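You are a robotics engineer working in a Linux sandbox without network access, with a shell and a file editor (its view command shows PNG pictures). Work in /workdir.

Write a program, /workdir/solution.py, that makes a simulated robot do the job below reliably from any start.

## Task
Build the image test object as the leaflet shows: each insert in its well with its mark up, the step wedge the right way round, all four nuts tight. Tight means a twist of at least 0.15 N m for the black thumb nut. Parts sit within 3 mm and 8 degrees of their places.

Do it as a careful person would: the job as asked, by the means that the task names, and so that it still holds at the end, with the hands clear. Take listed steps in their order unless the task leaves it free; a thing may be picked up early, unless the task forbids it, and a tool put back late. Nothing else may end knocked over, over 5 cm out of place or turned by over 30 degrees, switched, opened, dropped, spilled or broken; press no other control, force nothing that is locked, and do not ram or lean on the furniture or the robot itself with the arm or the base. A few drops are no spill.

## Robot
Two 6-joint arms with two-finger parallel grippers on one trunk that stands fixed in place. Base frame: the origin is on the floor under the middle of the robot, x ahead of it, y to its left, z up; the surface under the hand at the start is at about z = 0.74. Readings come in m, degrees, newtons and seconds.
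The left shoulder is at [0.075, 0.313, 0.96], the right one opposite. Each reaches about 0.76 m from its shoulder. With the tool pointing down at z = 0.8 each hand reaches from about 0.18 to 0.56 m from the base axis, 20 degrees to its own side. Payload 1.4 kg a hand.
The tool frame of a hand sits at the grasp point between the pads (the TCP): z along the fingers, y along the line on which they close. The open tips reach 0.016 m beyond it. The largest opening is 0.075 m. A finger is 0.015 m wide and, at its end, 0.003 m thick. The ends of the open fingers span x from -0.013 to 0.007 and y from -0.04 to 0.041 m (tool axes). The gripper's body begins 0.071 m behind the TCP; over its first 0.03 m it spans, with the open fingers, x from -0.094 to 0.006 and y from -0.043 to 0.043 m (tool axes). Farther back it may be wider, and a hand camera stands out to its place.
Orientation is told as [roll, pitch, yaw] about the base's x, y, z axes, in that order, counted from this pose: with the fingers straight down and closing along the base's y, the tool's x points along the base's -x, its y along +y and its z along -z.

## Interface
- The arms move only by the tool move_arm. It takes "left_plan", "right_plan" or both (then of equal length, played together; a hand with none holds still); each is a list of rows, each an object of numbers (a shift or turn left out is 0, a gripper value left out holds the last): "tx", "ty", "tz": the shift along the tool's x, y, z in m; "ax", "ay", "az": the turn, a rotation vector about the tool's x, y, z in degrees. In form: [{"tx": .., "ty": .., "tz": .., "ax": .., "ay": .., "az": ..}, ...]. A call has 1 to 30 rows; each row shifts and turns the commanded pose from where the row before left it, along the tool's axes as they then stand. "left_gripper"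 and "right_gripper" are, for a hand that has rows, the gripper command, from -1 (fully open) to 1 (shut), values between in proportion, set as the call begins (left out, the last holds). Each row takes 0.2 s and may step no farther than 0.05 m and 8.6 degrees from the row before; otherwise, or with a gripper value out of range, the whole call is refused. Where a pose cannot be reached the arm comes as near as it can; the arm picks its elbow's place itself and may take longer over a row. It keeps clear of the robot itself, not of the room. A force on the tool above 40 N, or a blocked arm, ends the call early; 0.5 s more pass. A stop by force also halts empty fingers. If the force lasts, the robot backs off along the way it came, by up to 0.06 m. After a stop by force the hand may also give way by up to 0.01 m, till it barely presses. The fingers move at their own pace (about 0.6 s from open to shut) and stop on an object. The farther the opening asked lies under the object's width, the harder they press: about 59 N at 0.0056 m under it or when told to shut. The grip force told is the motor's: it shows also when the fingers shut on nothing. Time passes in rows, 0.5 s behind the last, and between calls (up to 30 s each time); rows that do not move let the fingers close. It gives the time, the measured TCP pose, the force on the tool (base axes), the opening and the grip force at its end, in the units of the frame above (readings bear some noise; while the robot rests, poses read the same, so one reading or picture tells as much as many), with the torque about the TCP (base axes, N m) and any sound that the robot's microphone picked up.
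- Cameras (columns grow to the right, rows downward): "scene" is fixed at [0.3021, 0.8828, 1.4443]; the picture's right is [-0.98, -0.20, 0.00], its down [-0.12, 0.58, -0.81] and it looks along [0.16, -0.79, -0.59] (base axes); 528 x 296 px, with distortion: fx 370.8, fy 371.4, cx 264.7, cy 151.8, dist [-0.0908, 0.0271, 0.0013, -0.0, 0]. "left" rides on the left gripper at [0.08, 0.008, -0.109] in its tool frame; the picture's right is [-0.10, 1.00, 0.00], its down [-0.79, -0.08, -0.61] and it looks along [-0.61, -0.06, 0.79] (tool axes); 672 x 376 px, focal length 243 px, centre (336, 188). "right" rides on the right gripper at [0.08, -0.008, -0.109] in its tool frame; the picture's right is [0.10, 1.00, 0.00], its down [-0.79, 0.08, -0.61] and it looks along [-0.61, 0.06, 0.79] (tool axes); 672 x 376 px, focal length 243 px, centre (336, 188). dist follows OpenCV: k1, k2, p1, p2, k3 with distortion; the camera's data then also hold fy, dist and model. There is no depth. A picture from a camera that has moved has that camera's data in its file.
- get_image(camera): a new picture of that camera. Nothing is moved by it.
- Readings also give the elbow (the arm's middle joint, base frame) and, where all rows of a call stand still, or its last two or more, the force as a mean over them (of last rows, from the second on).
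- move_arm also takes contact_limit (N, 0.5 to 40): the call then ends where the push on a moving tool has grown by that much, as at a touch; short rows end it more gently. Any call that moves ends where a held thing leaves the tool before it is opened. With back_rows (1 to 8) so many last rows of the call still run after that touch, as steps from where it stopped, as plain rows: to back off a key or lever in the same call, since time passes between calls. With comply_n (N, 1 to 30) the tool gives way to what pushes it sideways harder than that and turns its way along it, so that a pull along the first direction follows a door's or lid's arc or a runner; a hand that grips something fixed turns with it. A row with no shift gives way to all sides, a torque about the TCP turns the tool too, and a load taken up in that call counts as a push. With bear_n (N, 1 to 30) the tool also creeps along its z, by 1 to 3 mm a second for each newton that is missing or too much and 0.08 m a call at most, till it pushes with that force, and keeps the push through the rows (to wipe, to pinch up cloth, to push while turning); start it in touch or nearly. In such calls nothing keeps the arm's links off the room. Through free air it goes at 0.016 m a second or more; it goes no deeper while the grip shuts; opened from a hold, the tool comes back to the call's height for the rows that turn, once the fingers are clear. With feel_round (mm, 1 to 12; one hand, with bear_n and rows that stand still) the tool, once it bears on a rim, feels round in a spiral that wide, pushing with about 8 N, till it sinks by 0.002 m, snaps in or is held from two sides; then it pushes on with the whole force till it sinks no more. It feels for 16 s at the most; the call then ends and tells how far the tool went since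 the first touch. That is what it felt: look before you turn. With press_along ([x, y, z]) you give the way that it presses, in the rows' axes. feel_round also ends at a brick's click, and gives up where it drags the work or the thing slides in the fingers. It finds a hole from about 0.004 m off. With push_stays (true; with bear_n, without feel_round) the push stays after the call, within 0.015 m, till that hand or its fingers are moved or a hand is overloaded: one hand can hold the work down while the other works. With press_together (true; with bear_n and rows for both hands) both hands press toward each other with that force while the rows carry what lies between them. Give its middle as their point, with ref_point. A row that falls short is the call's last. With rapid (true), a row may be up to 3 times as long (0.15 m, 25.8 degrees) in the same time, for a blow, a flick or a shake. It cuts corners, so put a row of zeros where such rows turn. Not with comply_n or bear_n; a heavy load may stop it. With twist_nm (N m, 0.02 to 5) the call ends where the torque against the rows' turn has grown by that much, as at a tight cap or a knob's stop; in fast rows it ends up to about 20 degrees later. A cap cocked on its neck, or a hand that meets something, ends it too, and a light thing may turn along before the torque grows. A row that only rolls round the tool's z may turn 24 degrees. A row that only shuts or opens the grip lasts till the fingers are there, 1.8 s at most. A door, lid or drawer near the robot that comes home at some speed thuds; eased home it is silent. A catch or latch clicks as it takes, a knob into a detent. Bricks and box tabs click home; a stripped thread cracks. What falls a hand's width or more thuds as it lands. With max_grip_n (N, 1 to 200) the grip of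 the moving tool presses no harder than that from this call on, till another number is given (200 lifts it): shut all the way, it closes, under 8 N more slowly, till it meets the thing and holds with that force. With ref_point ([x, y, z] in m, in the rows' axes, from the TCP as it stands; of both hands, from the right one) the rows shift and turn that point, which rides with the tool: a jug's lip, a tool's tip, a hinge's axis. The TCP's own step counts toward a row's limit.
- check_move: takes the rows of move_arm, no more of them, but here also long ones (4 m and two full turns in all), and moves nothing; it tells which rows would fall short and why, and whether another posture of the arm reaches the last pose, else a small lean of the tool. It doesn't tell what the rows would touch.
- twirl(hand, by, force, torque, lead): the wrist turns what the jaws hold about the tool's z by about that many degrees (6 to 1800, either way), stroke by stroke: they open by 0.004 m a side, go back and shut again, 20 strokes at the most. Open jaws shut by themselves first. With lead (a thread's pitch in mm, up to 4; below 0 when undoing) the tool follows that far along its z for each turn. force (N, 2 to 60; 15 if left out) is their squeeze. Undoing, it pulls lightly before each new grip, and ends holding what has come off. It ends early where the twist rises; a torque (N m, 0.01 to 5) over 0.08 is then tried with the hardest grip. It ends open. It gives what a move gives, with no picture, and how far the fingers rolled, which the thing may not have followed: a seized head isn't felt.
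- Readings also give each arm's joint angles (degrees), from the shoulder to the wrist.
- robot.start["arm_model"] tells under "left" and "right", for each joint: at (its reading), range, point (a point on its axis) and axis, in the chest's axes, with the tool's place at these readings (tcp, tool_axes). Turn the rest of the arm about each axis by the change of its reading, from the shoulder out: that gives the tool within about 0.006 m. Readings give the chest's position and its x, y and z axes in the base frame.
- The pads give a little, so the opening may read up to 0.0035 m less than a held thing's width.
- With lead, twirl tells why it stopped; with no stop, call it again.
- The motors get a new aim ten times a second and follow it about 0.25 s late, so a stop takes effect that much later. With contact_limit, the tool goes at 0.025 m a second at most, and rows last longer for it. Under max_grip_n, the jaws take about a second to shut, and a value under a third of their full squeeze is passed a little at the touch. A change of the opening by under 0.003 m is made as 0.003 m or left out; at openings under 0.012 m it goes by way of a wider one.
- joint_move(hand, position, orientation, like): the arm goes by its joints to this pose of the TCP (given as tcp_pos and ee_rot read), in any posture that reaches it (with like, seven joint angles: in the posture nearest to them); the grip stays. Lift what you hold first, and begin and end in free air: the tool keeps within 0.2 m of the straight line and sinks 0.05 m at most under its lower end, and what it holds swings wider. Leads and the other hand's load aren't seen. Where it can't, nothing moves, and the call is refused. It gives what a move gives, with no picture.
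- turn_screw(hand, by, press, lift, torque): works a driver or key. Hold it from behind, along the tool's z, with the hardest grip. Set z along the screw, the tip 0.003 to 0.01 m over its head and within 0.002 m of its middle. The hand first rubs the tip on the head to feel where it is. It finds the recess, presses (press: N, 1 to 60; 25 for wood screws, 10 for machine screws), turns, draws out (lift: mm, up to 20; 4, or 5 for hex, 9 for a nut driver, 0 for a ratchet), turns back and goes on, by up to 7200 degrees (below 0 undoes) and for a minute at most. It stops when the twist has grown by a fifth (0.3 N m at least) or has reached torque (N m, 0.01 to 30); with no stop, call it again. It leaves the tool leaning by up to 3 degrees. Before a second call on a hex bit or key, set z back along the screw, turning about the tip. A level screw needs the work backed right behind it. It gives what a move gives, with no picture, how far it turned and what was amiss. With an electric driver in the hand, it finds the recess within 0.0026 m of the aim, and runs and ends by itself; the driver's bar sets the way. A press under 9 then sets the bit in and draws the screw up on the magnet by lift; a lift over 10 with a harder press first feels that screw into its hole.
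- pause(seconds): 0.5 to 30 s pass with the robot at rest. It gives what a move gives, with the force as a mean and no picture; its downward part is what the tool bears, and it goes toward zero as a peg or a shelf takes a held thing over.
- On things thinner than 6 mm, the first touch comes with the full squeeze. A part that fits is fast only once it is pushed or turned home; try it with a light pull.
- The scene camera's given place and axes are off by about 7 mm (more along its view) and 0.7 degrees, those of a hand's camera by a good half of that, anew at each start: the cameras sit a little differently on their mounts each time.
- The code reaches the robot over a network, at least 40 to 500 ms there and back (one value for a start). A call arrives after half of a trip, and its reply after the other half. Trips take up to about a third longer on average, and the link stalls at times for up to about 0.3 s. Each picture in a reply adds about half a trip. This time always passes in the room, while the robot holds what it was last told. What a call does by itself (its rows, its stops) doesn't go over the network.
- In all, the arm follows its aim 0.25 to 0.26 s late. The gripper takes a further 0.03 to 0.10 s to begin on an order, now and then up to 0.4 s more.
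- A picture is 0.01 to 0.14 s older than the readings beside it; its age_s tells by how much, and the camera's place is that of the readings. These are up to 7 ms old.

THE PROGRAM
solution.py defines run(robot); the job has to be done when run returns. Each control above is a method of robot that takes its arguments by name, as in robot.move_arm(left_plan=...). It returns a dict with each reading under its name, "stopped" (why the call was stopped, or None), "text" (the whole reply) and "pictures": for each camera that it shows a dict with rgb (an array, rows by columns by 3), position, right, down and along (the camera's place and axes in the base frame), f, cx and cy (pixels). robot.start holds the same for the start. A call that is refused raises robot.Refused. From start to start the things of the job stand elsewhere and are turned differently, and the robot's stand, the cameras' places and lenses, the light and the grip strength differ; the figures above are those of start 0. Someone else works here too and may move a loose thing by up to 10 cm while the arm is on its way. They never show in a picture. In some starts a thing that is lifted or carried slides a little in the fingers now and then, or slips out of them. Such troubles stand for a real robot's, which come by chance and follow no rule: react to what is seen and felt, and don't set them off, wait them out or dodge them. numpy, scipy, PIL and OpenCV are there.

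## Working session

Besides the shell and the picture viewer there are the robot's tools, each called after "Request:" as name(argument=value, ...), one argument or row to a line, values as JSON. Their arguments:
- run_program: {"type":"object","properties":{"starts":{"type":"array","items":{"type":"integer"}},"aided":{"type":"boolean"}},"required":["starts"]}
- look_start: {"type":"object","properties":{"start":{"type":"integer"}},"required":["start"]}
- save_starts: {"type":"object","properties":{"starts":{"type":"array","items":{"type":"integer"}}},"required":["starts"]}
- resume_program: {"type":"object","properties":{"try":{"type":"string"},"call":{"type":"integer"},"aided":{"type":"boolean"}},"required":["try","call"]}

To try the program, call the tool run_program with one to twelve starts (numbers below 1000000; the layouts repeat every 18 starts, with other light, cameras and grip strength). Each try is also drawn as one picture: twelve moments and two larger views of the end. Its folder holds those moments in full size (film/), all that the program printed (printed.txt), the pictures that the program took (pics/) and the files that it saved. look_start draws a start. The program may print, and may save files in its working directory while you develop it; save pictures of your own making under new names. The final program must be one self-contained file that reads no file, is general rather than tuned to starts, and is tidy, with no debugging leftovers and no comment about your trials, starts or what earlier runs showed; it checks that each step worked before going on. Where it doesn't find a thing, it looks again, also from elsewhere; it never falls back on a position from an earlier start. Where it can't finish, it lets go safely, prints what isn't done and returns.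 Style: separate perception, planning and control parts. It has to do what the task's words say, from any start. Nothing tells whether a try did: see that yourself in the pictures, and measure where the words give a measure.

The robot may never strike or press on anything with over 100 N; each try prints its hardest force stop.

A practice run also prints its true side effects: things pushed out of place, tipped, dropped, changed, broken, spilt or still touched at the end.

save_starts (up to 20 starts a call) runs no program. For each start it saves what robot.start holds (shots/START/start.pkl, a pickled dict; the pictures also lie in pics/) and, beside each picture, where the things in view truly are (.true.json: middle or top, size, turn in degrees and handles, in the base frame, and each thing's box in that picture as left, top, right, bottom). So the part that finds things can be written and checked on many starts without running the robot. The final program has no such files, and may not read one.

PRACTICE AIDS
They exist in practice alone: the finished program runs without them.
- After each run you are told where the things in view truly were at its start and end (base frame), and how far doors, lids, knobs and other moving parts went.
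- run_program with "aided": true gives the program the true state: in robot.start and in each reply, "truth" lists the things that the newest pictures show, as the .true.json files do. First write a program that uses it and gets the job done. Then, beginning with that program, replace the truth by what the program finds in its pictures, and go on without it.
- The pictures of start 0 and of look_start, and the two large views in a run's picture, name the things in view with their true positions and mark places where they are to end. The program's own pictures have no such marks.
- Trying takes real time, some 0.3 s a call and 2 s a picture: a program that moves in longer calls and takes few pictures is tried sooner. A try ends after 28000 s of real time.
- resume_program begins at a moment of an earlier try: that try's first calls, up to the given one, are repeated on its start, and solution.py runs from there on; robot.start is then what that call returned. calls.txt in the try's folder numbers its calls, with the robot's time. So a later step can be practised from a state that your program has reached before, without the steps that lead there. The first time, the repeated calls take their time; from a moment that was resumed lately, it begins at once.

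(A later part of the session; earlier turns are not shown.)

```bash
cd /workdir && cat src/e_bench.py src/h_arm.py
```

```text
from d_parts import *
# ----------------------------------------------------------------------------
# Perception: the leaflet's seats, and what is known of the bench
# ----------------------------------------------------------------------------

PLATFORM = (0.0, 0.0, 0, 0.165, 0.5, 0, 0.865)
COVER_TOP = SPACER.height + COVER.sheet


class Seat:
    """A part's place on the plate. depth is how far the part goes down from where it first touches,
    sunk how much of it is then hidden in a hollow, and play how far its mark may be turned."""

    def __init__(self, kind, place, foot, depth, hollow=False):
        self.kind, self.depth, self.sunk = kind, depth, depth + 0.001 if hollow else -0.001
        self.frame, self.play = pose((*place, foot + kind.height / 2)), 5.5

    def flaw(self, lodging):
        """How far a pose, from that of the seat, is from home. Up to 1 will do."""
        yaw = wrap(yaw_of(lodging), self.kind.symmetry) if self.kind.symmetry else 0
        return max(lodging[2, 3] / (0.004 if self.kind is SPACER else 0.0025), abs(yaw) / self.play)


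def leaflet():
    """The seats in the order of the leaflet's steps."""
    wells = {BLUE: [(-1, 1), (0, 0), (1, -1)], YELLOW: [(0, 1), (1, 0), (-1, -1)], GREEN: [(1, 1), (-1, 0), (0, -1)]}
    return ([Seat(kind, WELLS[well], -WELL_DEPTH, WELL_DEPTH, True) for kind in wells for well in wells[kind]]
            + [Seat(WEDGE, SLOT, -WELL_DEPTH, WELL_DEPTH, True)]
            + [Seat(SPACER, stud, 0, STUD_HEIGHT) for stud in STUDS]
            + [Seat(COVER, (0, 0), SPACER.height, STUD_HEIGHT - SPACER.height)]
            + [Seat(NUT, stud, COVER_TOP, STUD_HEIGHT - COVER_TOP) for stud in STUDS]
            + [Seat(PLUG, (0, 0), COVER_TOP, COVER.height - COVER.sheet, True)])


class Part:
    """A loose part as it is remembered. It has a seat only while it sits badly in one."""

    def __init__(self, kind, frame, evidence=0.0, seat=None):
        self.kind, self.pose, self.evidence, self.seat = kind, frame, evidence, seat
        self.range, self.views, self.doubts = math.inf, [], 0

    def update(self, sighting):
        """Takes the pose of the nearest or newest sighting, after all views have judged its rivals."""
        self.evidence += sighting.colour * sighting.quality * (1.5 * sighting.quality - 0.5)
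        if sighting.range < max(1.15 * self.range, 0.2):
            self.pose, self.range = self.kind.turned_like(sighting.pose, self.pose), sighting.range
            self.views.insert(0, sighting.view)
        else:
            self.views.append(sighting.view)
        trials = [[Sighting(view, self.kind, rival, [0.003, 0.003, 0.001, 0.3, 0.3, 3]) for view in self.views[:8]]
                  for rival in self.kind.rivals(self.pose)]
        if trials:
            self.pose = max(trials, key=lambda trial: sum(entry.score for entry in trial))[0].pose

    @property
    def fallen(self):
        return lean_of(self.pose) > 45

    def doubt(self):
        """With each doubt it takes more sightings for the part to count again."""
        self.doubts += 1
        self.evidence, self.range, self.views = -0.3 * self.doubts, math.inf, []


class Ground:
    """A map of the table: where it is bare, and where something other than a tray lies on it."""

    CELL, ORIGIN, SIZE = 0.004, np.array([0.16, -0.64]), (320, 150)

    def __init__(self):
        self.grid = np.dstack([np.indices(self.SIZE)[::-1].transpose(1, 2, 0) * self.CELL + self.ORIGIN,
                               np.full(self.SIZE, TABLE)])
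        self.seen, self.bare, self.tray = np.zeros((3, *self.SIZE), bool)

    def add(self, view):
        colours = cv2.GaussianBlur(view.from_above(self.grid), (3, 3), 0.5)
        near = np.linalg.norm(self.grid - view.eye, axis=2) < 0.45
        self.seen |= near & np.isfinite(colours).all(2)
        self.bare |= near & (likeness(colours, TABLE_HUE, 0.045) > 0.5)
        self.tray |= near & (likeness(colours, GREY_HUE, 0.06) > 0.5)

    def clear(self, plate):
        """Takes the table under the plate, and just around it, as bare."""
        self.bare |= (np.abs(apply(inverse(plate), self.grid)[..., :2]) < PLATE_HALF + 0.012).all(2)

    def depth_in(self, area):
        """How far each cell lies within an area, specks aside."""
        area = cv2.medianBlur(np.uint8(area), 3)
        return cv2.distanceTransform(area, cv2.DIST_L2, 5) * self.CELL

    def room(self, points, taken=False):
        """The distance from each point to the end of the bare table, less the cells taken; below 0 beyond it."""
        free = self.bare > taken
        field = self.depth_in(free) - self.depth_in(~free)
        cells = np.clip(np.round((points[..., :2] - self.ORIGIN) / self.CELL).astype(int), 0,
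                        np.array(self.SIZE[::-1]) - 1)
        return field[cells[..., 1], cells[..., 0]]

    def heaps(self):
        """Blocks for whatever lies about that is not of the job, taken to rise steeply from its edge."""
        inside = self.depth_in(self.seen & ~self.bare & ~self.tray)[::5, ::5]
        return [(x, y, 0, 0, 0, 0.014, TABLE + min(0.02 + 2 * depth, 0.11))
                for (x, y, _), depth in zip(self.grid[::5, ::5][inside > 0.015], inside[inside > 0.015])]


class Bench:
    """The plate, the seats that are filled, the loose parts and the ground."""

    PLATE_BOX = box(*np.outer(PLATE_HALF, (-1, 1)), (TABLE - PLATE_TOP, STUD_HEIGHT))

    def __init__(self):
        self.plate, self.seats, self.filled, self.parts, self.ground = None, leaflet(), [], [], Ground()

    def blocks(self, but=None):
        """All that stands in the hand's way, but one part or seat, or the plate."""
        rows = [PLATFORM, (0, 0, 0, 1, 1, 0, TABLE)] + self.ground.heaps()
        for part in self.loose_parts():
            rows += part.kind.blocks(part.pose) if part is not but else []
        if self.plate is not None and but is not self.plate:
            plate = levelled(self.plate, PLATE_TOP)
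            rows.append((*plate[:2, 3], yaw_of(plate), *PLATE_HALF, 0, PLATE_TOP))
            rows += [(*apply(plate, (*stud, 0))[:2], 0, 0, 0, STUD_RADIUS, PLATE_TOP + STUD_HEIGHT) for stud in STUDS]
            for seat in self.filled:
                rows += seat.kind.blocks(plate @ seat.frame) if seat is not but else []
        return np.array(rows)

    def room(self, points):
        """The distance from each point to the end of the bare table or to a loose part."""
        grid = self.ground.grid[..., :2]
        return self.ground.room(points, sum(np.linalg.norm(grid - part.pose[:2, 3], axis=2) < part.kind.span
                                            for part in self.loose_parts() if part.kind is not COVER))

    def track_plate(self, view, distance=0.12):
        """Finds the plate in a view, near where it lay if it is still there; returns the fit or None."""
        fit, spread = None, [0.006] * 3 + [1.0] * 3
        if self.plate is not None:
            fit = fit_plate(view, self.filled, [levelled(self.plate, PLATE_TOP)], spread, 50)
        if fit is None or fit.quality < 0.7:
            if self.filled:
                guesses = guesses_by_edges(view, self.filled, self.plate, distance)
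            else:
                guesses = guesses_by_colour(view, WORK_CENTRE if self.plate is None else self.plate[:3, 3], distance)
                spread = [0.02] * 3 + [5] * 3
            fits = filter(None, [fit, fit_plate(view, self.filled, guesses, spread, 90)])
            fit = max(fits, key=lambda fit: fit.support, default=None)
        if fit:
            self.plate = fit.pose
        return fit

    def on_plate(self, frame):
        return (np.abs(apply(inverse(self.plate), frame[:3, 3])[:2]) < PLATE_HALF).all()

    def sightings(self, view, kind, centre, distance, fallen):
        """The parts of a kind that show around centre. If they may have fallen, then also on the plate."""
        found = [entry for entry in detect(view, kind, centre, distance, fallen) if not self.on_plate(entry.pose)]
        if fallen:
            deck = PLATE_TOP + (STUD_HEIGHT if kind is COVER else 0 if self.missing(COVER) else COVER_TOP)
            found += [entry for entry in detect(view, kind, self.plate[:3, 3], 0.125, fallen, deck)
                      if self.on_plate(entry.pose)]
        rays = [unit(entry.pose[:3, 3] - view.eye) for entry in found]
        return [entry for entry, ray in zip(found, rays)
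                if not any(other.score > entry.score and np.linalg.norm(ray - its) * entry.range < kind.span
                           for other, its in zip(found, rays))]

    def observe(self, views, fallen=False):
        """Remembers the parts that show in some views.

        Kinds that are plain to see come first and then count as hiding the views, so that their
        white or dark spots are not taken for other parts.
        """
        solids = [apply(self.plate, self.PLATE_BOX)]
        if fallen:
            solids = [apply(self.plate @ seat.frame, seat.kind.corners) for seat in self.filled
                      if seat.kind is not COVER]
        for kind in KINDS:
            views = [view.without(solids, 1) for view in views]
            for view in views if self.missing(kind) else []:
                for sighting in self.sightings(view, kind, view.on_level(view.centre * (1, 0.6), TABLE), 0.2, fallen):
                    if sighting.range < 0.38 and 0.17 < sighting.pose[0, 3] < 0.7:
                        self.remember(sighting)
            solids = [apply(part.pose, kind.corners) for part in self.likeliest(kind)]
            for part in self.parts:
                if part.kind is kind and part.evidence > 0.3 and part not in self.likeliest(kind):
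                    part.doubt()

    def remember(self, sighting):
        kind = sighting.kind
        known = [part for part in self.parts
                 if part.kind is kind and apart(part.pose, sighting.pose) < kind.span + 0.008]
        if not known:
            known = [Part(kind, sighting.pose)]
            self.parts += known
        known[0].update(sighting)

    def confirm(self, view, part):
        """Looks for a part close to where it is remembered; tells whether it is there."""
        if part.seat and self.track_plate(view) and (lodging := self.lodging(view, part.seat)) is not None:
            part.pose = self.plate @ part.seat.frame @ lodging
            return True
        spread, kind, guess = [0.006, 0.006, 0.001, 0.3, 0.3, 5], part.kind, part.pose
        if abs(wrap(lean_of(guess), 90)) > 4:
            spread = [0.006, 0.006, 0.004, 6, 6, 6]
        elif not self.on_plate(guess):
            guess = kind.resting(guess, floor_height(view, guess[:3, 3]))
        guesses = [shifted(guess, shift) for shift in np.vstack([np.zeros(3), 0.005 * spokes(6), 0.011 * spokes(12)])]
        best = best_sighting(view, kind, guesses, spread)
        if not best.good or best.quality < 0.75:
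            guesses = [sighting.pose for sighting in self.sightings(view, kind, guess[:3, 3], 0.05, True)
                       if apart(sighting.pose, guess) < 0.025]
            best = best_sighting(view, kind, guesses + [best.pose], spread)
        if best.good:
            part.update(best)
        return best.good

    def lodging(self, view, seat):
        """The pose of its part from that of a seat; None if no such part shows there."""
        frame, kind = self.plate @ seat.frame, seat.kind
        solids = [apply(self.plate @ other.frame, other.kind.corners) for other in self.filled
                  if other.frame[2, 3] > seat.frame[2, 3] - 0.008 and other.kind is not COVER
                  and apart(self.plate @ other.frame, view.camera) < apart(frame, view.camera) - 0.01]
        if kind is SPACER:
            solids.append(apply(frame, box((-0.003, 0.003), (-0.003, 0.003), (0.009, 0.022))))
        best = best_sighting(view.without(solids, 1), kind, [frame @ way for way in kind.lodgings(seat.depth)],
                             [0.0005, 0.0005, 0.004, 0.5, 0.5, 1], above=seat.sunk - kind.height / 2)
        found = inverse(frame) @ best.pose
        return found if best.quality > 0.55 and best.colour > 0.5 and found[2, 3] > -0.0035 else None

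    def open_seats(self):
        return [seat for seat in self.seats if seat not in self.filled]

    def missing(self, kind):
        return sum(seat.kind is kind for seat in self.open_seats())

    def loose_parts(self):
        return [part for kind in KINDS for part in self.likeliest(kind)]

    def likeliest(self, kind):
        """The remembered parts of a kind, no more than there can be."""
        parts = [part for part in self.parts if part.kind is kind and part.evidence > 0.3]
        return sorted(parts, key=lambda part: -part.evidence)[:self.missing(kind)]
from g_plan import *
# ----------------------------------------------------------------------------
# Control: one arm
# ----------------------------------------------------------------------------

PARK = np.array([-25.0, 15, 90, 70, 90, 0])
GRIP_FORCE = 30


class Setback(Exception):
    """A step did not work."""


class Arm:
    """Moves an arm along joint paths, making up for the friction and the softness of its joints.

    lags holds how far each joint trails its command, going down and going up. held is the part
    in the fingers and grip its pose in the tool frame.
    """

    def __init__(self, robot, hand):
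        self.robot, self.hand, self.model = robot, hand, ArmModel(robot.start, hand)
        self.lags = np.array([[-0.33, -0.7, -0.45, -0.35, -0.45, -0.42], [0.27, 0.7, 0.35, 0.4, 0.45, 0.42]])
        self.gains, self.held, self.grip = np.ones(3), None, None
        self.read(robot.start)
        self.anchor()

    def read(self, reply):
        """Takes the joints from a reply, refined by the tool pose, which is told more finely."""
        self.reply, self.width = reply, reply[self.hand + "_grip_width"]
        joints = np.array(reply[self.hand + "_joint angles"])[JOINTS]
        tool, jacobian = self.model.chain.jacobian(joints)
        weights = np.array([1000.0] * 3 + [1] * 3)
        system = np.vstack([jacobian * weights[:, None], np.eye(6)])
        wanted = np.r_[difference(read_pose(reply, self.hand), tool) * weights, np.zeros(6)]
        self.joints = joints + np.linalg.lstsq(system, wanted, rcond=None)[0]

    @property
    def tool(self):
        return self.model.tool(self.joints)

    def anchor(self):
        """Sets the commanded pose to the present one, so that it is known exactly."""
        reply, hand = self.reply, self.hand
        self.command, self.adrift = read_pose(reply, hand), False
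        with contextlib.suppress(self.robot.Refused):
            self.read(self.robot.joint_move(hand=hand, position=list(reply[hand + "_tcp_pos"]),
                                            orientation=list(reply[hand + "_ee_rot"]),
                                            like=list(reply[hand + "_joint angles"])))

    def commands(self, path, pushes, relax):
        """Joint commands that lead the path by friction and by the forces to be exerted.

        With relax they end where friction holds the joints from both sides. Also gives the way
        that each joint last went.
        """
        middle, band = self.lags.mean(0), np.diff(self.lags, axis=0)[0] / 2
        load = UP * (self.held.kind.weight if self.held else 0)
        commands, ways = [], np.zeros(6)
        for before, joints, push in zip([self.joints] + path, path, np.broadcast_to(pushes, (len(path), 3))):
            ways = np.where(np.abs(joints - before) > 0.01, np.sign(joints - before), ways)
            commands.append(joints + middle + band * ways + self.model.lean(joints, push + load))
        return commands + [commands[-1], commands[-1] - band * ways] * relax, ways

    def rows(self, commands, scale):
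        """The rows for joint commands, rounded as the robot rounds them, with the poses they give."""
        rows, reached = [], self.command
        for joints in commands:
            start, goal = reached, self.model.chain.forward(joints)
            whole = difference(goal, start)
            count = int(max(np.linalg.norm(whole[:3]) / 0.049, np.linalg.norm(whole[3:]) / 8.5) / scale) + 1
            for part in range(1, count + 1):
                step = inverse(reached) @ nudged(start, whole * part / count)
                shift, spin = np.round(step[:3, 3], 4), np.round(turn_of(step[:3, :3]), 2)
                reached = reached @ pose(shift, turn(spin))
                rows.append((dict(zip(("tx", "ty", "tz", "ax", "ay", "az"), np.r_[shift, spin].tolist())), reached))
        return rows

    def send(self, rows, width, **options):
        if width is not None:
            options[self.hand + "_gripper"] = float(np.clip(1 - 2 * width / OPEN, -1, 1))
        for first in range(0, len(rows), 30):
            plan, poses = zip(*rows[first:first + 30])
            try:
                self.read(self.robot.move_arm(**{self.hand + "_plan": list(plan)}, **options))
            except self.robot.Refused as refusal:
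                raise Setback(f"a move was refused ({refusal})") from refusal
            self.command = poses[-1]
            if self.reply["stopped"] or "out of reach" in self.reply["text"]:
                self.command, self.adrift = read_pose(self.reply, self.hand), True
                raise Setback((self.reply["stopped"] or "a pose is out of reach").split(";")[0])
        if self.held and not self.holds(self.held.kind):
            raise Setback(f"the {self.held.kind.name} has left the fingers")

    def play(self, path, width=None, push=0.0, relax=True, free=False, **options):
        """Follows a joint path. From a path through free air it learns the joints' lags."""
        commands, ways = self.commands(path, push, relax)
        self.send(self.rows(commands, 3 if options.get("rapid") else 1), width, **options)
        if free:
            self.lags += 0.5 * np.clip(path[-1] - self.joints, -0.4, 0.4) * [ways < 0, ways > 0]

    def slide(self, *tools, pace=0.01, **options):
        """Goes straight from one tool pose to the next."""
        path = [self.joints]
        for tool in tools:
            path += line(self.model, path[-1], tool, pace) or self.out_of_reach()
        self.play(path[1:], **options)

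    def rise(self, height):
        """Goes straight up, or by the shoulder alone where the arm cannot."""
        tool = self.tool
        swing = np.eye(6)[1] * math.degrees(height / self.model.distance(tool[:3, 3]))
        path = lift(self.model, self.joints, tool[2, 3] + height, 0.015)
        self.play(path[1:] if path else [self.joints - swing * share for share in eased(height / 0.015)])

    def trace(self, tools, **options):
        """Goes through tool poses, one to a row."""
        self.play(follow(self.model, self.joints, tools) or self.out_of_reach(), **options)

    def press(self, tools, depths, **options):
        """Goes through tool poses and bears straight down on each, as if to go so much deeper."""
        give = self.model.chain.jacobian(self.joints)[1][2] @ self.model.lean(self.joints, UP)
        self.trace(tools, push=np.outer(depths, -UP / give), relax=False, **options)

    def twist(self, tools, depth, torque, **options):
        """Presses through tool poses that turn what the fingers hold; tells whether that resisted with a torque."""
        try:
            self.press(tools, depth, twist_nm=torque, **options)
        except Setback as setback:
            if "torque grew" in str(setback):
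                return True
            raise
        return False

    def travel(self, goal, blocks, width=None):
        """Goes over all blocks to some joint angles or to a tool pose."""
        joints = goal if goal.ndim == 1 else self.model.solve(goal)
        if joints is None:
            self.out_of_reach()
        if self.adrift:
            self.anchor()
        points = hand_points(round(max(self.width, width or 0), 2))
        if self.held:
            points = np.vstack([points, apply(self.grip, self.held.kind.bulk)])
        self.play(route(self.model, self.joints, joints, points, blocks), width, free=True)

    def out_of_reach(self):
        raise Setback(f"the {self.hand} arm does not reach there")

    def holds(self, kind):
        return abs(self.width + 0.001 - kind.width) < 0.0035

    def close(self, force=GRIP_FORCE):
        self.send([({"tz": 0.0}, self.command)], 0.0, max_grip_n=force)

    def release(self, width):
        """Stops pressing on what the fingers hold, then opens them."""
        self.held = None
        self.play([self.joints], relax=False)
        self.send([({"tz": 0.0}, self.command)], width)

    def picture(self):
        return self.robot.get_image(camera=self.hand)["pictures"][self.hand]

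    def look(self, picture=None):
        view = View(picture or self.picture(), self.model.camera(self.joints), self.gains)
        return view.without([apply(self.tool, solid) for solid in hand_solids(self.width)], 3)

    def tune_camera(self):
        """Finds the camera's colour cast and its place on the hand; tells whether the fingers showed."""
        picture = self.picture()
        self.gains = self.gains * colour_gains(self.look(picture))
        return self.model.find_fingers([self.robot.start["pictures"][self.hand], picture], self.width)

    def find_held(self, view):
        """Corrects the grip by how the held part shows; returns the view without that part."""
        kind, frame = self.held.kind, self.tool @ self.grip
        axes = turn((0, 0, bearing(self.tool[:3, 1]) - 90))
        for guesses, least in (([frame], 0.5), (kind.rivals(frame), 0.6)):
            trials = [(Sighting(view, kind, guess, [0.0007, 0.0005, 0.0025, 0.5, kind.sway, 3], axes=axes,
                                start=shifted(guess, axes @ (x, 0, z))), guess)
                      for guess in guesses for x, z in box((0, 0.002, -0.002), (0, -0.003, -0.006))]
            best, guess = max(trials, key=lambda trial: trial[0].score, default=(None, None))
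            if best and best.quality > least:
                self.grip = inverse(self.tool) @ kind.turned_like(best.pose, guess)
                break
        return view.without([] if kind is COVER else [apply(self.tool @ self.grip, kind.corners)], 2)
```

```bash
cd /workdir && cat src/f_model.py src/g_plan.py
```

```text
from e_bench import *
# ----------------------------------------------------------------------------
# Perception: the arms as they truly are
# ----------------------------------------------------------------------------

STIFFNESS = np.radians([80.0, 80, 80, 10, 10, 10])
OPEN = 0.075
CAMERA_BOX = box((0.064, 0.096), (-0.026, 0.026), (-0.128, -0.092))


def hand_solids(width):
    """The gripper at an opening as convex solids, in the tool frame."""
    solids = [box((-0.094, 0.006), (-0.046, 0.046), (-0.11, -0.062))]
    for side in (1, -1):
        tip, knee, root = (box((back, 0.006), side * (width / 2 + np.array([0, thick])), (z,))
                           for z, back, thick in ((0.016, -0.005, 0.0024), (-0.006, -0.023, 0.0063),
                                                  (-0.068, -0.072, 0.028)))
        solids += [np.stack(ends, 1).reshape(8, 3) for ends in ((tip, knee), (knee, root))]
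    return solids


def finger_shape(width):
    """The outline of the finger tips as the hand's camera sees it."""
    lines = (((6, 2.7, 14), (6, 5.9, -4), (0, 1, 0), 1.5), ((4, 0.1, 16), (-3, 0.1, 16), (0, -1, 0), 1.5),
             ((-8, -0.2, 12.5), (-24, -0.2, -8), (0, -1, 0), 3), ((6, 0.5, 14.7), (6, 1.5, 14.7), UP, 0.3))
    rows = []
    for mirror in (np.ones(3), np.array([1, -1, 1])):
        for *ends, outward, spacing in lines:
            first, last = (np.array(ends) / 1000 + (0, width / 2, 0)) * mirror
            rows.append(line_edges(first, last, outward * mirror, BLACK, spacing / 1000))
    return lambda eye: np.vstack(rows)


def read_pose(reply, hand):
    roll, pitch, yaw = reply[hand + "_ee_rot"]
    rotation = turn((0, 0, yaw)) @ turn((0, pitch, 0)) @ turn((roll, 0, 0)) @ TOOL_DOWN
    return pose(reply[hand + "_tcp_pos"], rotation)


class ArmModel:
    """An arm's chain with its errors: joint offsets, a drift of the readings, the base's shift
    and tilt, the fingers' shift and the camera's turn."""

    SPREADS = np.repeat([0.7, 1.5, 3, 1.5, 0.012, 0.012, 0.7, 0.0015, 0.5], [1, 2, 2, 1, 3, 3, 2, 3, 3])
    DRIFT_WEIGHTS = np.array([57.3] * 3 + [8.0] * 3)

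    def __init__(self, start, hand):
        self.chain = Chain(start, hand)
        self.side = 1 if hand == "left" else -1
        self.shoulder = self.chain.points[0]
        picture = start["pictures"][hand]
        axes = orthonormal(np.array([picture["right"], picture["down"], picture["along"]]).T)
        self.seen_mount = inverse(read_pose(start, hand)) @ pose(picture["position"], axes)
        self.known, self.misfit = [], 0.0
        self.adjust(np.zeros(len(self.SPREADS)))

    def adjust(self, errors):
        self.errors = errors
        self.offsets, self.drift, shift, tilt, fingers, camera = np.split(errors, [6, 9, 12, 14, 17])
        self.base = pose(self.shoulder + shift, turn((*tilt, 0))) @ pose(-self.shoulder)
        self.fingers = pose(fingers)
        self.mount = pose(rotation=turn(camera)) @ self.seen_mount

    def find_fingers(self, pictures, width):
        """Places the camera on the hand by where the finger tips show; tells whether they did."""
        views = [View(picture, self.seen_mount) for picture in pictures]
        fit = Fit(views, finger_shape(width), np.eye(4), [0.004] * 3 + [0.4] * 3, (14, 12, 9, 6, 4, 2.5, 2))
        if fit.quality > 0.6:
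            self.seen_mount = inverse(fit.pose) @ self.seen_mount
            self.adjust(self.errors)
        return fit.quality > 0.6

    def bend(self, true_joints):
        """How far the joints truly stand from their readings."""
        slopes = self.chain.jacobian(true_joints)[1] * self.DRIFT_WEIGHTS[:, None]
        drift = np.r_[self.drift, 0, 0, 0] * self.DRIFT_WEIGHTS
        return self.offsets + slopes.T @ np.linalg.solve(slopes @ slopes.T + 0.045 ** 2 * np.eye(6), drift)

    def tool(self, joints):
        true_joints = joints + self.offsets
        for _ in range(5):
            true_joints = joints + self.bend(true_joints)
        return self.base @ self.chain.forward(true_joints) @ self.fingers

    def camera(self, joints):
        return self.tool(joints) @ self.mount

    def azimuth(self, point):
        return bearing(point[:2] - self.shoulder[:2])

    def distance(self, points):
        return np.linalg.norm(points[..., :2] - self.shoulder[:2], axis=-1)

    def solve(self, goal, seed=None, elbow=17, margin=2):
        """Joint readings that put the tool at goal with the elbow bent; None if there are none."""
        if seed is None:
            azimuth = self.azimuth(goal[:3, 3])
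            roll = wrap(bearing(goal[:3, 1]) - 90 - azimuth)
            if abs(roll) > 130:
                return None
            seed = np.array([-self.side * azimuth, 45, 70, 60, 90, self.side * roll])
        true_joints = self.chain.solve(inverse(self.base) @ goal @ inverse(self.fingers), seed + self.offsets)
        if true_joints is None:
            return None
        joints = true_joints - self.bend(true_joints)
        both, (low, high) = np.array([joints, true_joints]), self.chain.limits.T
        within = (both > low + margin).all() and (both < high - margin).all()
        return joints if within and both[:, 2].min() > elbow else None

    def lean(self, joints, force):
        """How far the soft joints must be aimed past their place to exert a force at the tool."""
        return np.degrees(self.chain.jacobian(joints + self.offsets)[1][:3].T @ force) / STIFFNESS

    def calibrate(self, sightings, anchor):
        """Adjusts the errors so that all sightings agree; returns where the plate lay in the new ones.

        A sighting holds the joints, the plate's pose in the camera and that pose's deviation.
        known pairs the earlier ones with where the plate lay, and anchor tells that for the new ones, if it can.
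        """
        count, (joints, seen, _) = len(self.SPREADS), sightings[-1]
        guess = levelled(self.camera(joints) @ seen, PLATE_TOP)

        def unpack(values):
            self.adjust(values[:count] * self.SPREADS)
            x, y, yaw = values[count:]
            return nudged(guess, np.array([x / 1000, y / 1000, 0, 0, 0, yaw])) if anchor is None else anchor

        def misfits(values):
            pairs = self.known + list(zip(sightings, itertools.repeat(unpack(values))))
            return np.concatenate([difference(self.camera(joints) @ seen, plate)
                                   / np.hypot(2 * deviation, [0.0008] * 3 + [0.2] * 3)
                                   for (joints, seen, deviation), plate in pairs] + [values[:count]])

        first = np.r_[self.errors / self.SPREADS, np.zeros(3)]
        result = least_squares(misfits, first + 1e-3, loss="soft_l1", f_scale=2, ftol=1e-3, max_nfev=15)
        self.misfit = result.fun[-count - 6 * len(sightings):-count].std()
        return unpack(result.x)
from f_model import *
# ----------------------------------------------------------------------------
# Planning: clearance, paths and viewpoints
# ----------------------------------------------------------------------------

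LOW_THINGS = (0, 0, 0, 1, 1, 0, TABLE + 0.035)


@functools.lru_cache(maxsize=None)
def hand_points(width):
    return np.vstack([filled(solid) for solid in hand_solids(width) + [CAMERA_BOX]])


def clearance(points, blocks, enough=0.03):
    """The least gap between points and blocks. Passing over a block counts 4 mm more."""
    low, high = points.min(0), points.max(0)
    size = (np.hypot(blocks[:, 3], blocks[:, 4]) + blocks[:, 5] + enough)[:, None]
    near = ((blocks[:, :2] > low[:2] - size) & (blocks[:, :2] < high[:2] + size)).all(1)
    least = enough
    for x, y, yaw, half_x, half_y, rounding, top in blocks[near & (blocks[:, 6] > low[2] - enough)]:
        lower = points[points[:, 2] < top + least]
        east, north, (cosine, sine, _) = lower[:, 0] - x, lower[:, 1] - y, heading(yaw)
        beside = np.hypot(np.maximum(np.abs(east * cosine + north * sine) - half_x, 0),
                          np.maximum(np.abs(north * cosine - east * sine) - half_y, 0)) - rounding
        least = np.maximum(beside, lower[:, 2] - top + 0.004).min(initial=least)
    return least


def eased(steps):
    """Shares of a way that is that many full steps long, slow at both ends."""
    count = max(1, math.ceil(steps) + 1)
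    sizes = np.minimum(1, np.minimum((np.arange(count) + 1) / 2, (count - np.arange(count) - 0.3) / 2))
    while steps / sizes.sum() > 1:
        sizes = np.insert(sizes, len(sizes) // 2, 1)
    return np.cumsum(sizes) / sizes.sum()


def follow(model, start, tools):
    """The joint path through some tool poses; None if one is out of reach."""
    path = [start]
    for tool in tools:
        path.append(model.solve(tool, path[-1], elbow=15.5, margin=0.5))
        if path[-1] is None:
            return None
    return path[1:]


def line(model, start, goal, pace=0.015):
    """A straight path from some joints to a tool pose, in steps of at most pace."""
    tool = model.tool(start)
    way = difference(goal, tool)
    steps = max(np.linalg.norm(way[:3]) / pace, np.linalg.norm(way[3:]) / 6)
    return follow(model, start, [nudged(tool, way * share) for share in eased(steps)])


def rolls(tool, frame, angle):
    """Tool poses that turn about a frame's z, in quick rows."""
    return [spun(frame, angle * share) @ inverse(frame) @ tool for share in eased(abs(angle) / 22)]


def sweep(model, start, goal):
    """A smooth joint path that does not sag below the line between its ends."""
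    tools = [model.tool(start + (goal - start) * share) for share in np.linspace(0, 1, 7)]
    steps = np.array([difference(after, before) for before, after in zip(tools, tools[1:])])
    length = np.maximum(np.linalg.norm(steps[:, :3], axis=1) / 0.036, np.linalg.norm(steps[:, 3:], axis=1) / 7)
    path = []
    for share in eased(6 * length.max()):
        joints = start + (goal - start) * share
        tool = model.tool(joints)
        sag = tools[0][2, 3] + share * (tools[-1][2, 3] - tools[0][2, 3]) - tool[2, 3]
        raised = model.solve(shifted(tool, sag * UP), joints) if sag > 0.002 else None
        path.append(joints if raised is None else raised)
    return path


def lift(model, start, level, pace=0.025):
    """A path that raises the tool to a level, and draws it in where the arm would not reach that high."""
    tool, path, drawn = model.tool(start), [start], 0.0
    rise, inward = level - tool[2, 3], -heading(model.azimuth(tool[:3, 3]))
    for share in eased(rise / pace) if rise > 0.002 else []:
        while not (step := follow(model, path[-1], [shifted(tool, share * rise * UP + drawn * inward)])):
            drawn += 0.004
            if drawn > share * rise:
                return None
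        path += step
    return path


def route(model, start, goal, points, blocks):
    """A path up, across and down that keeps some points of the tool frame well clear of the blocks."""
    lowest = min(model.tool(joints)[2, 3] for joints in (start, goal))
    blocks, options = np.vstack([blocks, LOW_THINGS]), []
    for rise in (0, 0.015, 0.03, 0.045, 0.06, 0.08, 0.1, 0.12, 0.15):
        up, down = (lift(model, joints, lowest + rise) for joints in (start, goal))
        if up is None or down is None:
            break
        across = sweep(model, up[-1], down[-1])
        gap = min(clearance(apply(model.tool(joints), points), blocks) for joints in up[-1:] + across)
        options.append((gap - 0.05 * rise if gap > 0 else rise - 1, up[1:] + across + down[-2::-1]))
        if gap > 0.018:
            break
    return max(options, key=lambda option: option[0])[1]


def viewpoint(model, blocks, target, height, swing, least_tilt=0):
    """Joints from which the camera, that high above target, sees it clear of the fingers."""
    for rise, tilt in itertools.product((0, 0.03, 0.06), range(least_tilt, 45, 5)):
        tool = tool_pose((0, 0, 0), model.azimuth(target) + model.side * swing, tilt)
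        ray = tool[:3, :3] @ (-0.3, 0, 0.95)
        tool = shifted(tool, target - ray * (height + rise) / -ray[2] - tool[:3, :3] @ model.mount[:3, 3])
        joints = model.solve(tool, elbow=32)
        if joints is not None and clearance(apply(tool, hand_points(OPEN)), blocks) > 0.025:
            return joints
    return None


# ----------------------------------------------------------------------------
# Planning: how to take a part and where to put it
# ----------------------------------------------------------------------------

YAWS, TILTS = np.arange(0, 360, 18), np.arange(0, 50, 10)
TAKING, LEAVING = 0.018, 0.007
FINGER_TIPS = box((-0.005, 0.006), (0,), (0.016,))
TIP_FROM, TIP_TO = -28, 42
RELAY_EFFORT, DETOUR_EFFORT = 4.0, 25.0


def grasp_pose(kind, yaw, tilt):
    """The tool's pose in the frame of a standing part."""
    tool = tool_pose((0, 0, 0), yaw, tilt)
    pad, tips = apply(tool, (0, 0, 0.011)), apply(tool, FINGER_TIPS)
    return shifted(tool, (-pad[0], kind.balance - pad[1], kind.grip - kind.height / 2 - tips[:, 2].min()))


def headroom(kind, frame, tool):
    """How far the tool must rise for its finger tips to be level with the top of a part."""
    return apply(frame, kind.corners)[:, 2].max() - apply(tool, FINGER_TIPS)[:, 2].min()


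def effort(model, tool, width, blocks):
    """How awkward a tool pose is, by a straight elbow, a wrist near its end and things close by."""
    joints = model.solve(tool, elbow=24, margin=3) if model.distance(tool[:3, 3]) < 0.7 else None
    if joints is None:
        return math.inf
    points = apply(tool, hand_points(round(width, 3)))
    gap = min(clearance(points, blocks, 0.008), clearance(points, np.array([PLATFORM]), 0.04) - 0.019)
    if gap < 0.001:
        return math.inf
    elbow = joints[2] + min(0, model.bend(joints)[2])
    return (max(0, 52 - elbow) / 14) ** 2 + (joints[5] / 110) ** 4 + ((0.008 - gap) / 0.004) ** 2


def efforts(model, kind, frame, room, blocks, wanted):
    """The efforts of holding a part at frame, by tilt and by yaw, for the wanted yaws."""
    table = np.full((len(TILTS), len(YAWS)), math.inf)
    for row, column in itertools.product(range(len(TILTS)), np.flatnonzero(wanted)):
        tool = frame @ grasp_pose(kind, YAWS[column], TILTS[row])
        table[row, column] = effort(model, tool, kind.width + room, blocks) + (TILTS[row] / 28) ** 2
    return table


def spins(kind):
    return range(0, 360, kind.symmetry or YAWS[1])


def stroke(model, frame, blocks):
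    """The effort of turning a nut at frame clockwise, and the hand's first and last yaw in that frame."""
    yaws = model.azimuth(frame[:3, 3]) - yaw_of(frame) + np.arange(108, -109, -12)
    gains = [1 - effort(model, frame @ grasp_pose(NUT, yaw, 0), NUT.width + 0.01, blocks) / 6 for yaw in yaws]
    gain, first, last = max((sum(gains[first:last + 1]), first, last)
                            for first, last in itertools.combinations(range(len(yaws)), 2))
    return 8 * (1 - gain / len(yaws)) if gain > 3 else math.inf, yaws[first], yaws[last]


def seat_efforts(model, bench, seat):
    """The efforts of seating a part, by the tilt and the yaw with which it was taken."""
    kind, frame, blocks = seat.kind, levelled(bench.plate, PLATE_TOP) @ seat.frame, bench.blocks()
    if kind is NUT:
        return np.where(TILTS == 0, stroke(model, frame, blocks)[0], math.inf)[:, None] + np.zeros(len(YAWS))
    table = 1.5 * np.maximum(*(efforts(model, kind, shifted(frame, rise * UP), LEAVING, blocks, kind.takes(YAWS))
                               for rise in (0, seat.depth)))
    return np.min([np.roll(table, -spin // YAWS[1], 1) for spin in spins(kind)], 0)


def free_spots(bench, kind, hands, near, but=None):
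    """Bare spots of the table, well apart: first those near some points, handy for (arm, tilt) pairs and
    far from tall things."""
    spots = bench.ground.grid[::4, ::4].reshape(-1, 3)
    spots = spots[(bench.ground.room(spots) > kind.span + 0.018) & (spots[:, 0] > 0.25)]
    costs = sum(np.linalg.norm(spots - point, axis=1) for point in near) / 0.1
    for model, tilt in hands:
        costs += (np.maximum(0, np.abs(model.distance(spots) - 0.35 - 0.004 * tilt) - 0.06) / 0.03) ** 2
        costs += (np.maximum(0, 0.29 + 0.002 * tilt - spots[:, 0]) / 0.03) ** 2
    heaps = np.array([heap[:2] for heap in bench.ground.heaps() if heap[6] > TABLE + 0.08] or [(0, 0)])
    costs += (np.maximum(0, 0.17 - cdist(spots[:, :2], heaps).min(1)) / 0.025) ** 2
    blocks, given = bench.blocks(but)[2:], []
    for spot in spots[np.argsort(costs)]:
        if (all(np.linalg.norm(spot - other) > 0.05 for other in given)
                and clearance(spot[None] - 0.1 * UP, blocks, 0.2) > kind.span + 0.03):
            given.append(spot)
            yield pose(spot + UP * kind.height / 2)


def choose_grasp(bench, models, part, seat, room):
    """The arm and the grasp with which to take a part, and the pose at which to set it down and
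    take it anew, if it does not go straight to its seat. None if there is no way."""
    kind, blocks = part.kind, bench.blocks(part)
    takes = {model: efforts(model, kind, part.pose, room, blocks, kind.takes(YAWS)) for model in models}
    leaves = {model: seat_efforts(model, bench, seat) for model in models}
    options = [(takes[model] + leaves[model], model, None) for model in models]
    for giver, taker in itertools.product(models, repeat=2):
        least = takes[giver].min() + min(leaves[taker].min(), DETOUR_EFFORT) + RELAY_EFFORT
        hands = [(model, TILTS[table.min(1).argmin()]) for model, table in ((giver, takes[giver]), (taker, leaves[taker]))]
        for spot in itertools.islice(free_spots(bench, kind, hands, (part.pose[:3, 3], bench.plate[:3, 3]), part), 5):
            if least + 1 >= min(option[0].min() for option in options):
                break
            tables = {model: efforts(model, kind, spot, TAKING, blocks, YAWS >= 0) for model in {giver, taker}}
            for shift, yaw in enumerate(YAWS):
                there = {model: np.roll(table, -shift, 1) for model, table in tables.items()}
                onward = min((there[taker] + leaves[taker]).min(), DETOUR_EFFORT) + RELAY_EFFORT
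                options.append((takes[giver] + there[giver] + onward, giver, spun(spot, yaw)))
    table, model, spot = min(options, key=lambda option: option[0].min())
    row, column = np.unravel_index(table.argmin(), table.shape)
    return (model, grasp_pose(kind, YAWS[column], TILTS[row]), spot) if table.min() < math.inf else None


def fallen_grasps(kind, frame, tilts, either_way):
    """Tool poses that take a fallen part, with its top end ahead of the camera unless either way will do."""
    height = np.ptp(apply(frame, kind.corners)[:, 2])
    body = Kind(kind.name, kind.width, height, max(0.003, height / 2 - 0.007))
    yaws = YAWS if lean_of(frame) > 135 else [bearing(frame[:3, 2]), bearing(-frame[:3, 2])][:1 + either_way]
    return [flat_pose(*frame[:3, 3], yaw) @ grasp_pose(body, 0, tilt) for yaw in yaws for tilt in tilts]


def choose_righting(bench, models, part, room):
    """As choose_grasp, for a fallen part: the hand tips it by nearly a quarter turn toward upright,
    or else lays it where it can do so next."""
    kind, blocks, options = part.kind, bench.blocks(part), []
    tip = lean_of(part.pose) - 90 * (lean_of(part.pose) > 100)

    def easiest(model, frame, tilts, either_way, room):
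        tools = fallen_grasps(kind, frame, tilts, either_way)
        return sorted(((effort(model, tool, kind.width + room, blocks), inverse(frame) @ tool) for tool in tools),
                      key=lambda option: option[0])[:4]

    for model in models:
        tippings = easiest(model, part.pose, [TIP_FROM], kind.reversible, room)
        shiftings = easiest(model, part.pose, TILTS, True, room)
        spots = itertools.islice(free_spots(bench, kind, [(model, -10)], [part.pose[:3, 3]], part), 8)
        for spot, swing in itertools.product(spots, range(-60, 61, 30)):
            yaw = model.azimuth(spot[:3, 3]) + swing
            lying = lying_pose(spot[:3, 3], yaw) if lean_of(part.pose) < 135 else overturned(spun(spot, yaw))
            lying, tipped = kind.resting(lying, TABLE), tool_pose(spot[:3, 3], yaw, min(TIP_FROM + tip, TIP_TO))
            later = easiest(model, lying, [TIP_FROM], False, TAKING)[0][0] + DETOUR_EFFORT
            moves = [(cost, grasp, kind.resting(tipped @ pose(rotation=grasp[:3, :3].T), TABLE))
                     for cost, grasp in tippings]
            moves += [(cost + later, grasp, lying) for cost, grasp in shiftings]
            options += [(cost + effort(model, goal @ grasp, kind.width + LEAVING, blocks), model, grasp, goal)
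                        for cost, grasp, goal in moves if cost < math.inf]
    best = min(options, key=lambda option: option[0], default=[math.inf])
    return best[1:] if best[0] < math.inf else None


def choose_spin(model, kind, grip, frame, blocks):
    """The turn about its axis with which a held part is put at frame most easily; None if none will do."""
    cost, spin = min((effort(model, spun(frame, spin) @ inverse(grip), kind.width + LEAVING, blocks), spin)
                     for spin in spins(kind))
    return spin if cost < math.inf else None


# ----------------------------------------------------------------------------
# Planning: bringing the plate within reach
# ----------------------------------------------------------------------------

WEB = Kind("web between two wells", 0.015, WELL_DEPTH, 0.0025)
LEDGE = Kind("ledge beside the slot", PLATE_HALF[0] - SLOT[0] - SLOT_HALF[0], WELL_DEPTH, 0.0025)
PLATE_RIM = np.vstack([rectangle_edges((0, 0, 0), *PLATE_HALF, ANY, 0.016)[:, :2], PLATE_CORNERS[:, :2]])


def handles(bench):
    """What the plate can be slid by, as far as it is built: a kind, and frames in the plate's own."""
    for seat in reversed(bench.filled):
        if seat.kind in (COVER, WEDGE):
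            return seat.kind, [seat.frame] + [spun(seat.frame, yaw) for yaw in (45, 90, 135) if seat.kind is COVER]
    if bench.filled:
        return LEDGE, [pose((PLATE_HALF[0] - LEDGE.width / 2, 0, -WELL_DEPTH / 2))]
    return WEB, [flat_pose(x, y, -WELL_DEPTH / 2, yaw)
                 for x, y, yaw in ((0.003, 0, 0), (-0.016, 0.019, 90), (-0.016, -0.019, 90))]


def carried(places, points):
    """Points of the plate's frame for rows of x, y and yaw."""
    turned = np.exp(1j * np.radians(places[..., 2:])) * (points @ (1, 1j))
    return np.stack([turned.real, turned.imag], -1) + places[..., None, :2]


def place_efforts(bench, models, places):
    """How awkward the seats still to be worked on are with the plate at each of these places."""
    total = np.zeros(len(places))
    for seat in bench.filled[-1:] + bench.open_seats():
        points = carried(places, seat.frame[None, :2, 3])[:, 0]
        sources = np.array([part.pose[:3, 3] for part in bench.likeliest(seat.kind)] or [WORK_CENTRE])
        supplier = min(models, key=lambda model: model.distance(sources).mean())
        handy, scale = (0.42, 0.018) if seat.kind is NUT else (0.47, 0.04)
        total += np.min([(np.maximum(0, model.distance(points) - handy) / scale) ** 2
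                         + RELAY_EFFORT * (model is not supplier) for model in models], 0)
        total += (np.maximum(0, 0.275 - points[:, 0]) / 0.018) ** 2
    return total


def plate_route(bench, models):
    """Places (x, y, yaw) over which to slide the plate: out to a free spot, round, and to its goal."""
    start = np.r_[bench.plate[:2, 3], yaw_of(bench.plate)]
    xs, ys = np.arange(0.28, 0.5, 0.01), np.arange(-0.16, 0.17, 0.01)
    goals = box(xs, ys, start[2] + np.arange(-100, 101, 10))
    gaps = bench.room(carried(goals, PLATE_RIM)).min(1)
    costs = (place_efforts(bench, models, goals) + np.abs(goals[:, 2] - start[2]) / 90
             + (np.maximum(0, 0.016 - gaps) / 0.004) ** 2)
    if place_efforts(bench, models, start[None])[0] < costs.min() + (10 if bench.filled else 3):
        return []
    options = []
    for index in np.argsort(costs)[:200:5]:
        turning = box(xs, ys)
        corners = [np.broadcast_to(start, (len(turning), 3)), np.insert(turning, 2, start[2], 1),
                   np.insert(turning, 2, goals[index, 2], 1), np.broadcast_to(goals[index], (len(turning), 3))]
        ways = np.hstack([np.linspace(first, last, 12, axis=1) for first, last in zip(corners, corners[1:])])
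        gaps = bench.room(carried(ways, PLATE_RIM)).min(2)
        totals = (costs[index] + ((np.maximum(0, 0.016 - gaps) / 0.005) ** 2).mean(1) * 4
                  + np.linalg.norm(np.diff(ways[..., :2], axis=1), axis=2).sum(1) / 0.1)
        options.append((totals.min(), [corner[totals.argmin()] for corner in corners]))
    corners = min(options, key=lambda option: option[0])[1]
    return [first + (last - first) * share for first, last in zip(corners, corners[1:]) if np.any(first != last)
            for share in eased(np.linalg.norm((last - first) / (0.012, 0.012, 5)))]


def choose_haul(bench, models, places):
    """The arm, the handle and the hold (in the plate's frame) that slide the plate over the most of these places."""
    plates = [levelled(bench.plate, PLATE_TOP)] + [flat_pose(x, y, PLATE_TOP, yaw) for x, y, yaw in places]
    blocks, (kind, frames), options = bench.blocks(bench.plate), handles(bench), []
    for model, frame, yaw, tilt in itertools.product(models, frames, (90, 270), (-15, 0, 10, 20, 27)):
        hold = frame @ grasp_pose(kind, yaw, tilt)
        costs = list(itertools.takewhile(math.isfinite, (effort(model, plate @ hold, kind.width + 0.005, blocks)
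                                                         for plate in plates)))
        if len(costs) > 1:
            cost = costs[0] + (tilt / 15) ** 2 + 100 * math.hypot(*frame[:2, 3]) + 20 * (1 - len(costs) / len(plates))
            options.append((cost, model, kind, hold, plates[1:len(costs)]))
    return min(options, key=lambda option: option[0])[1:] if options else None
```

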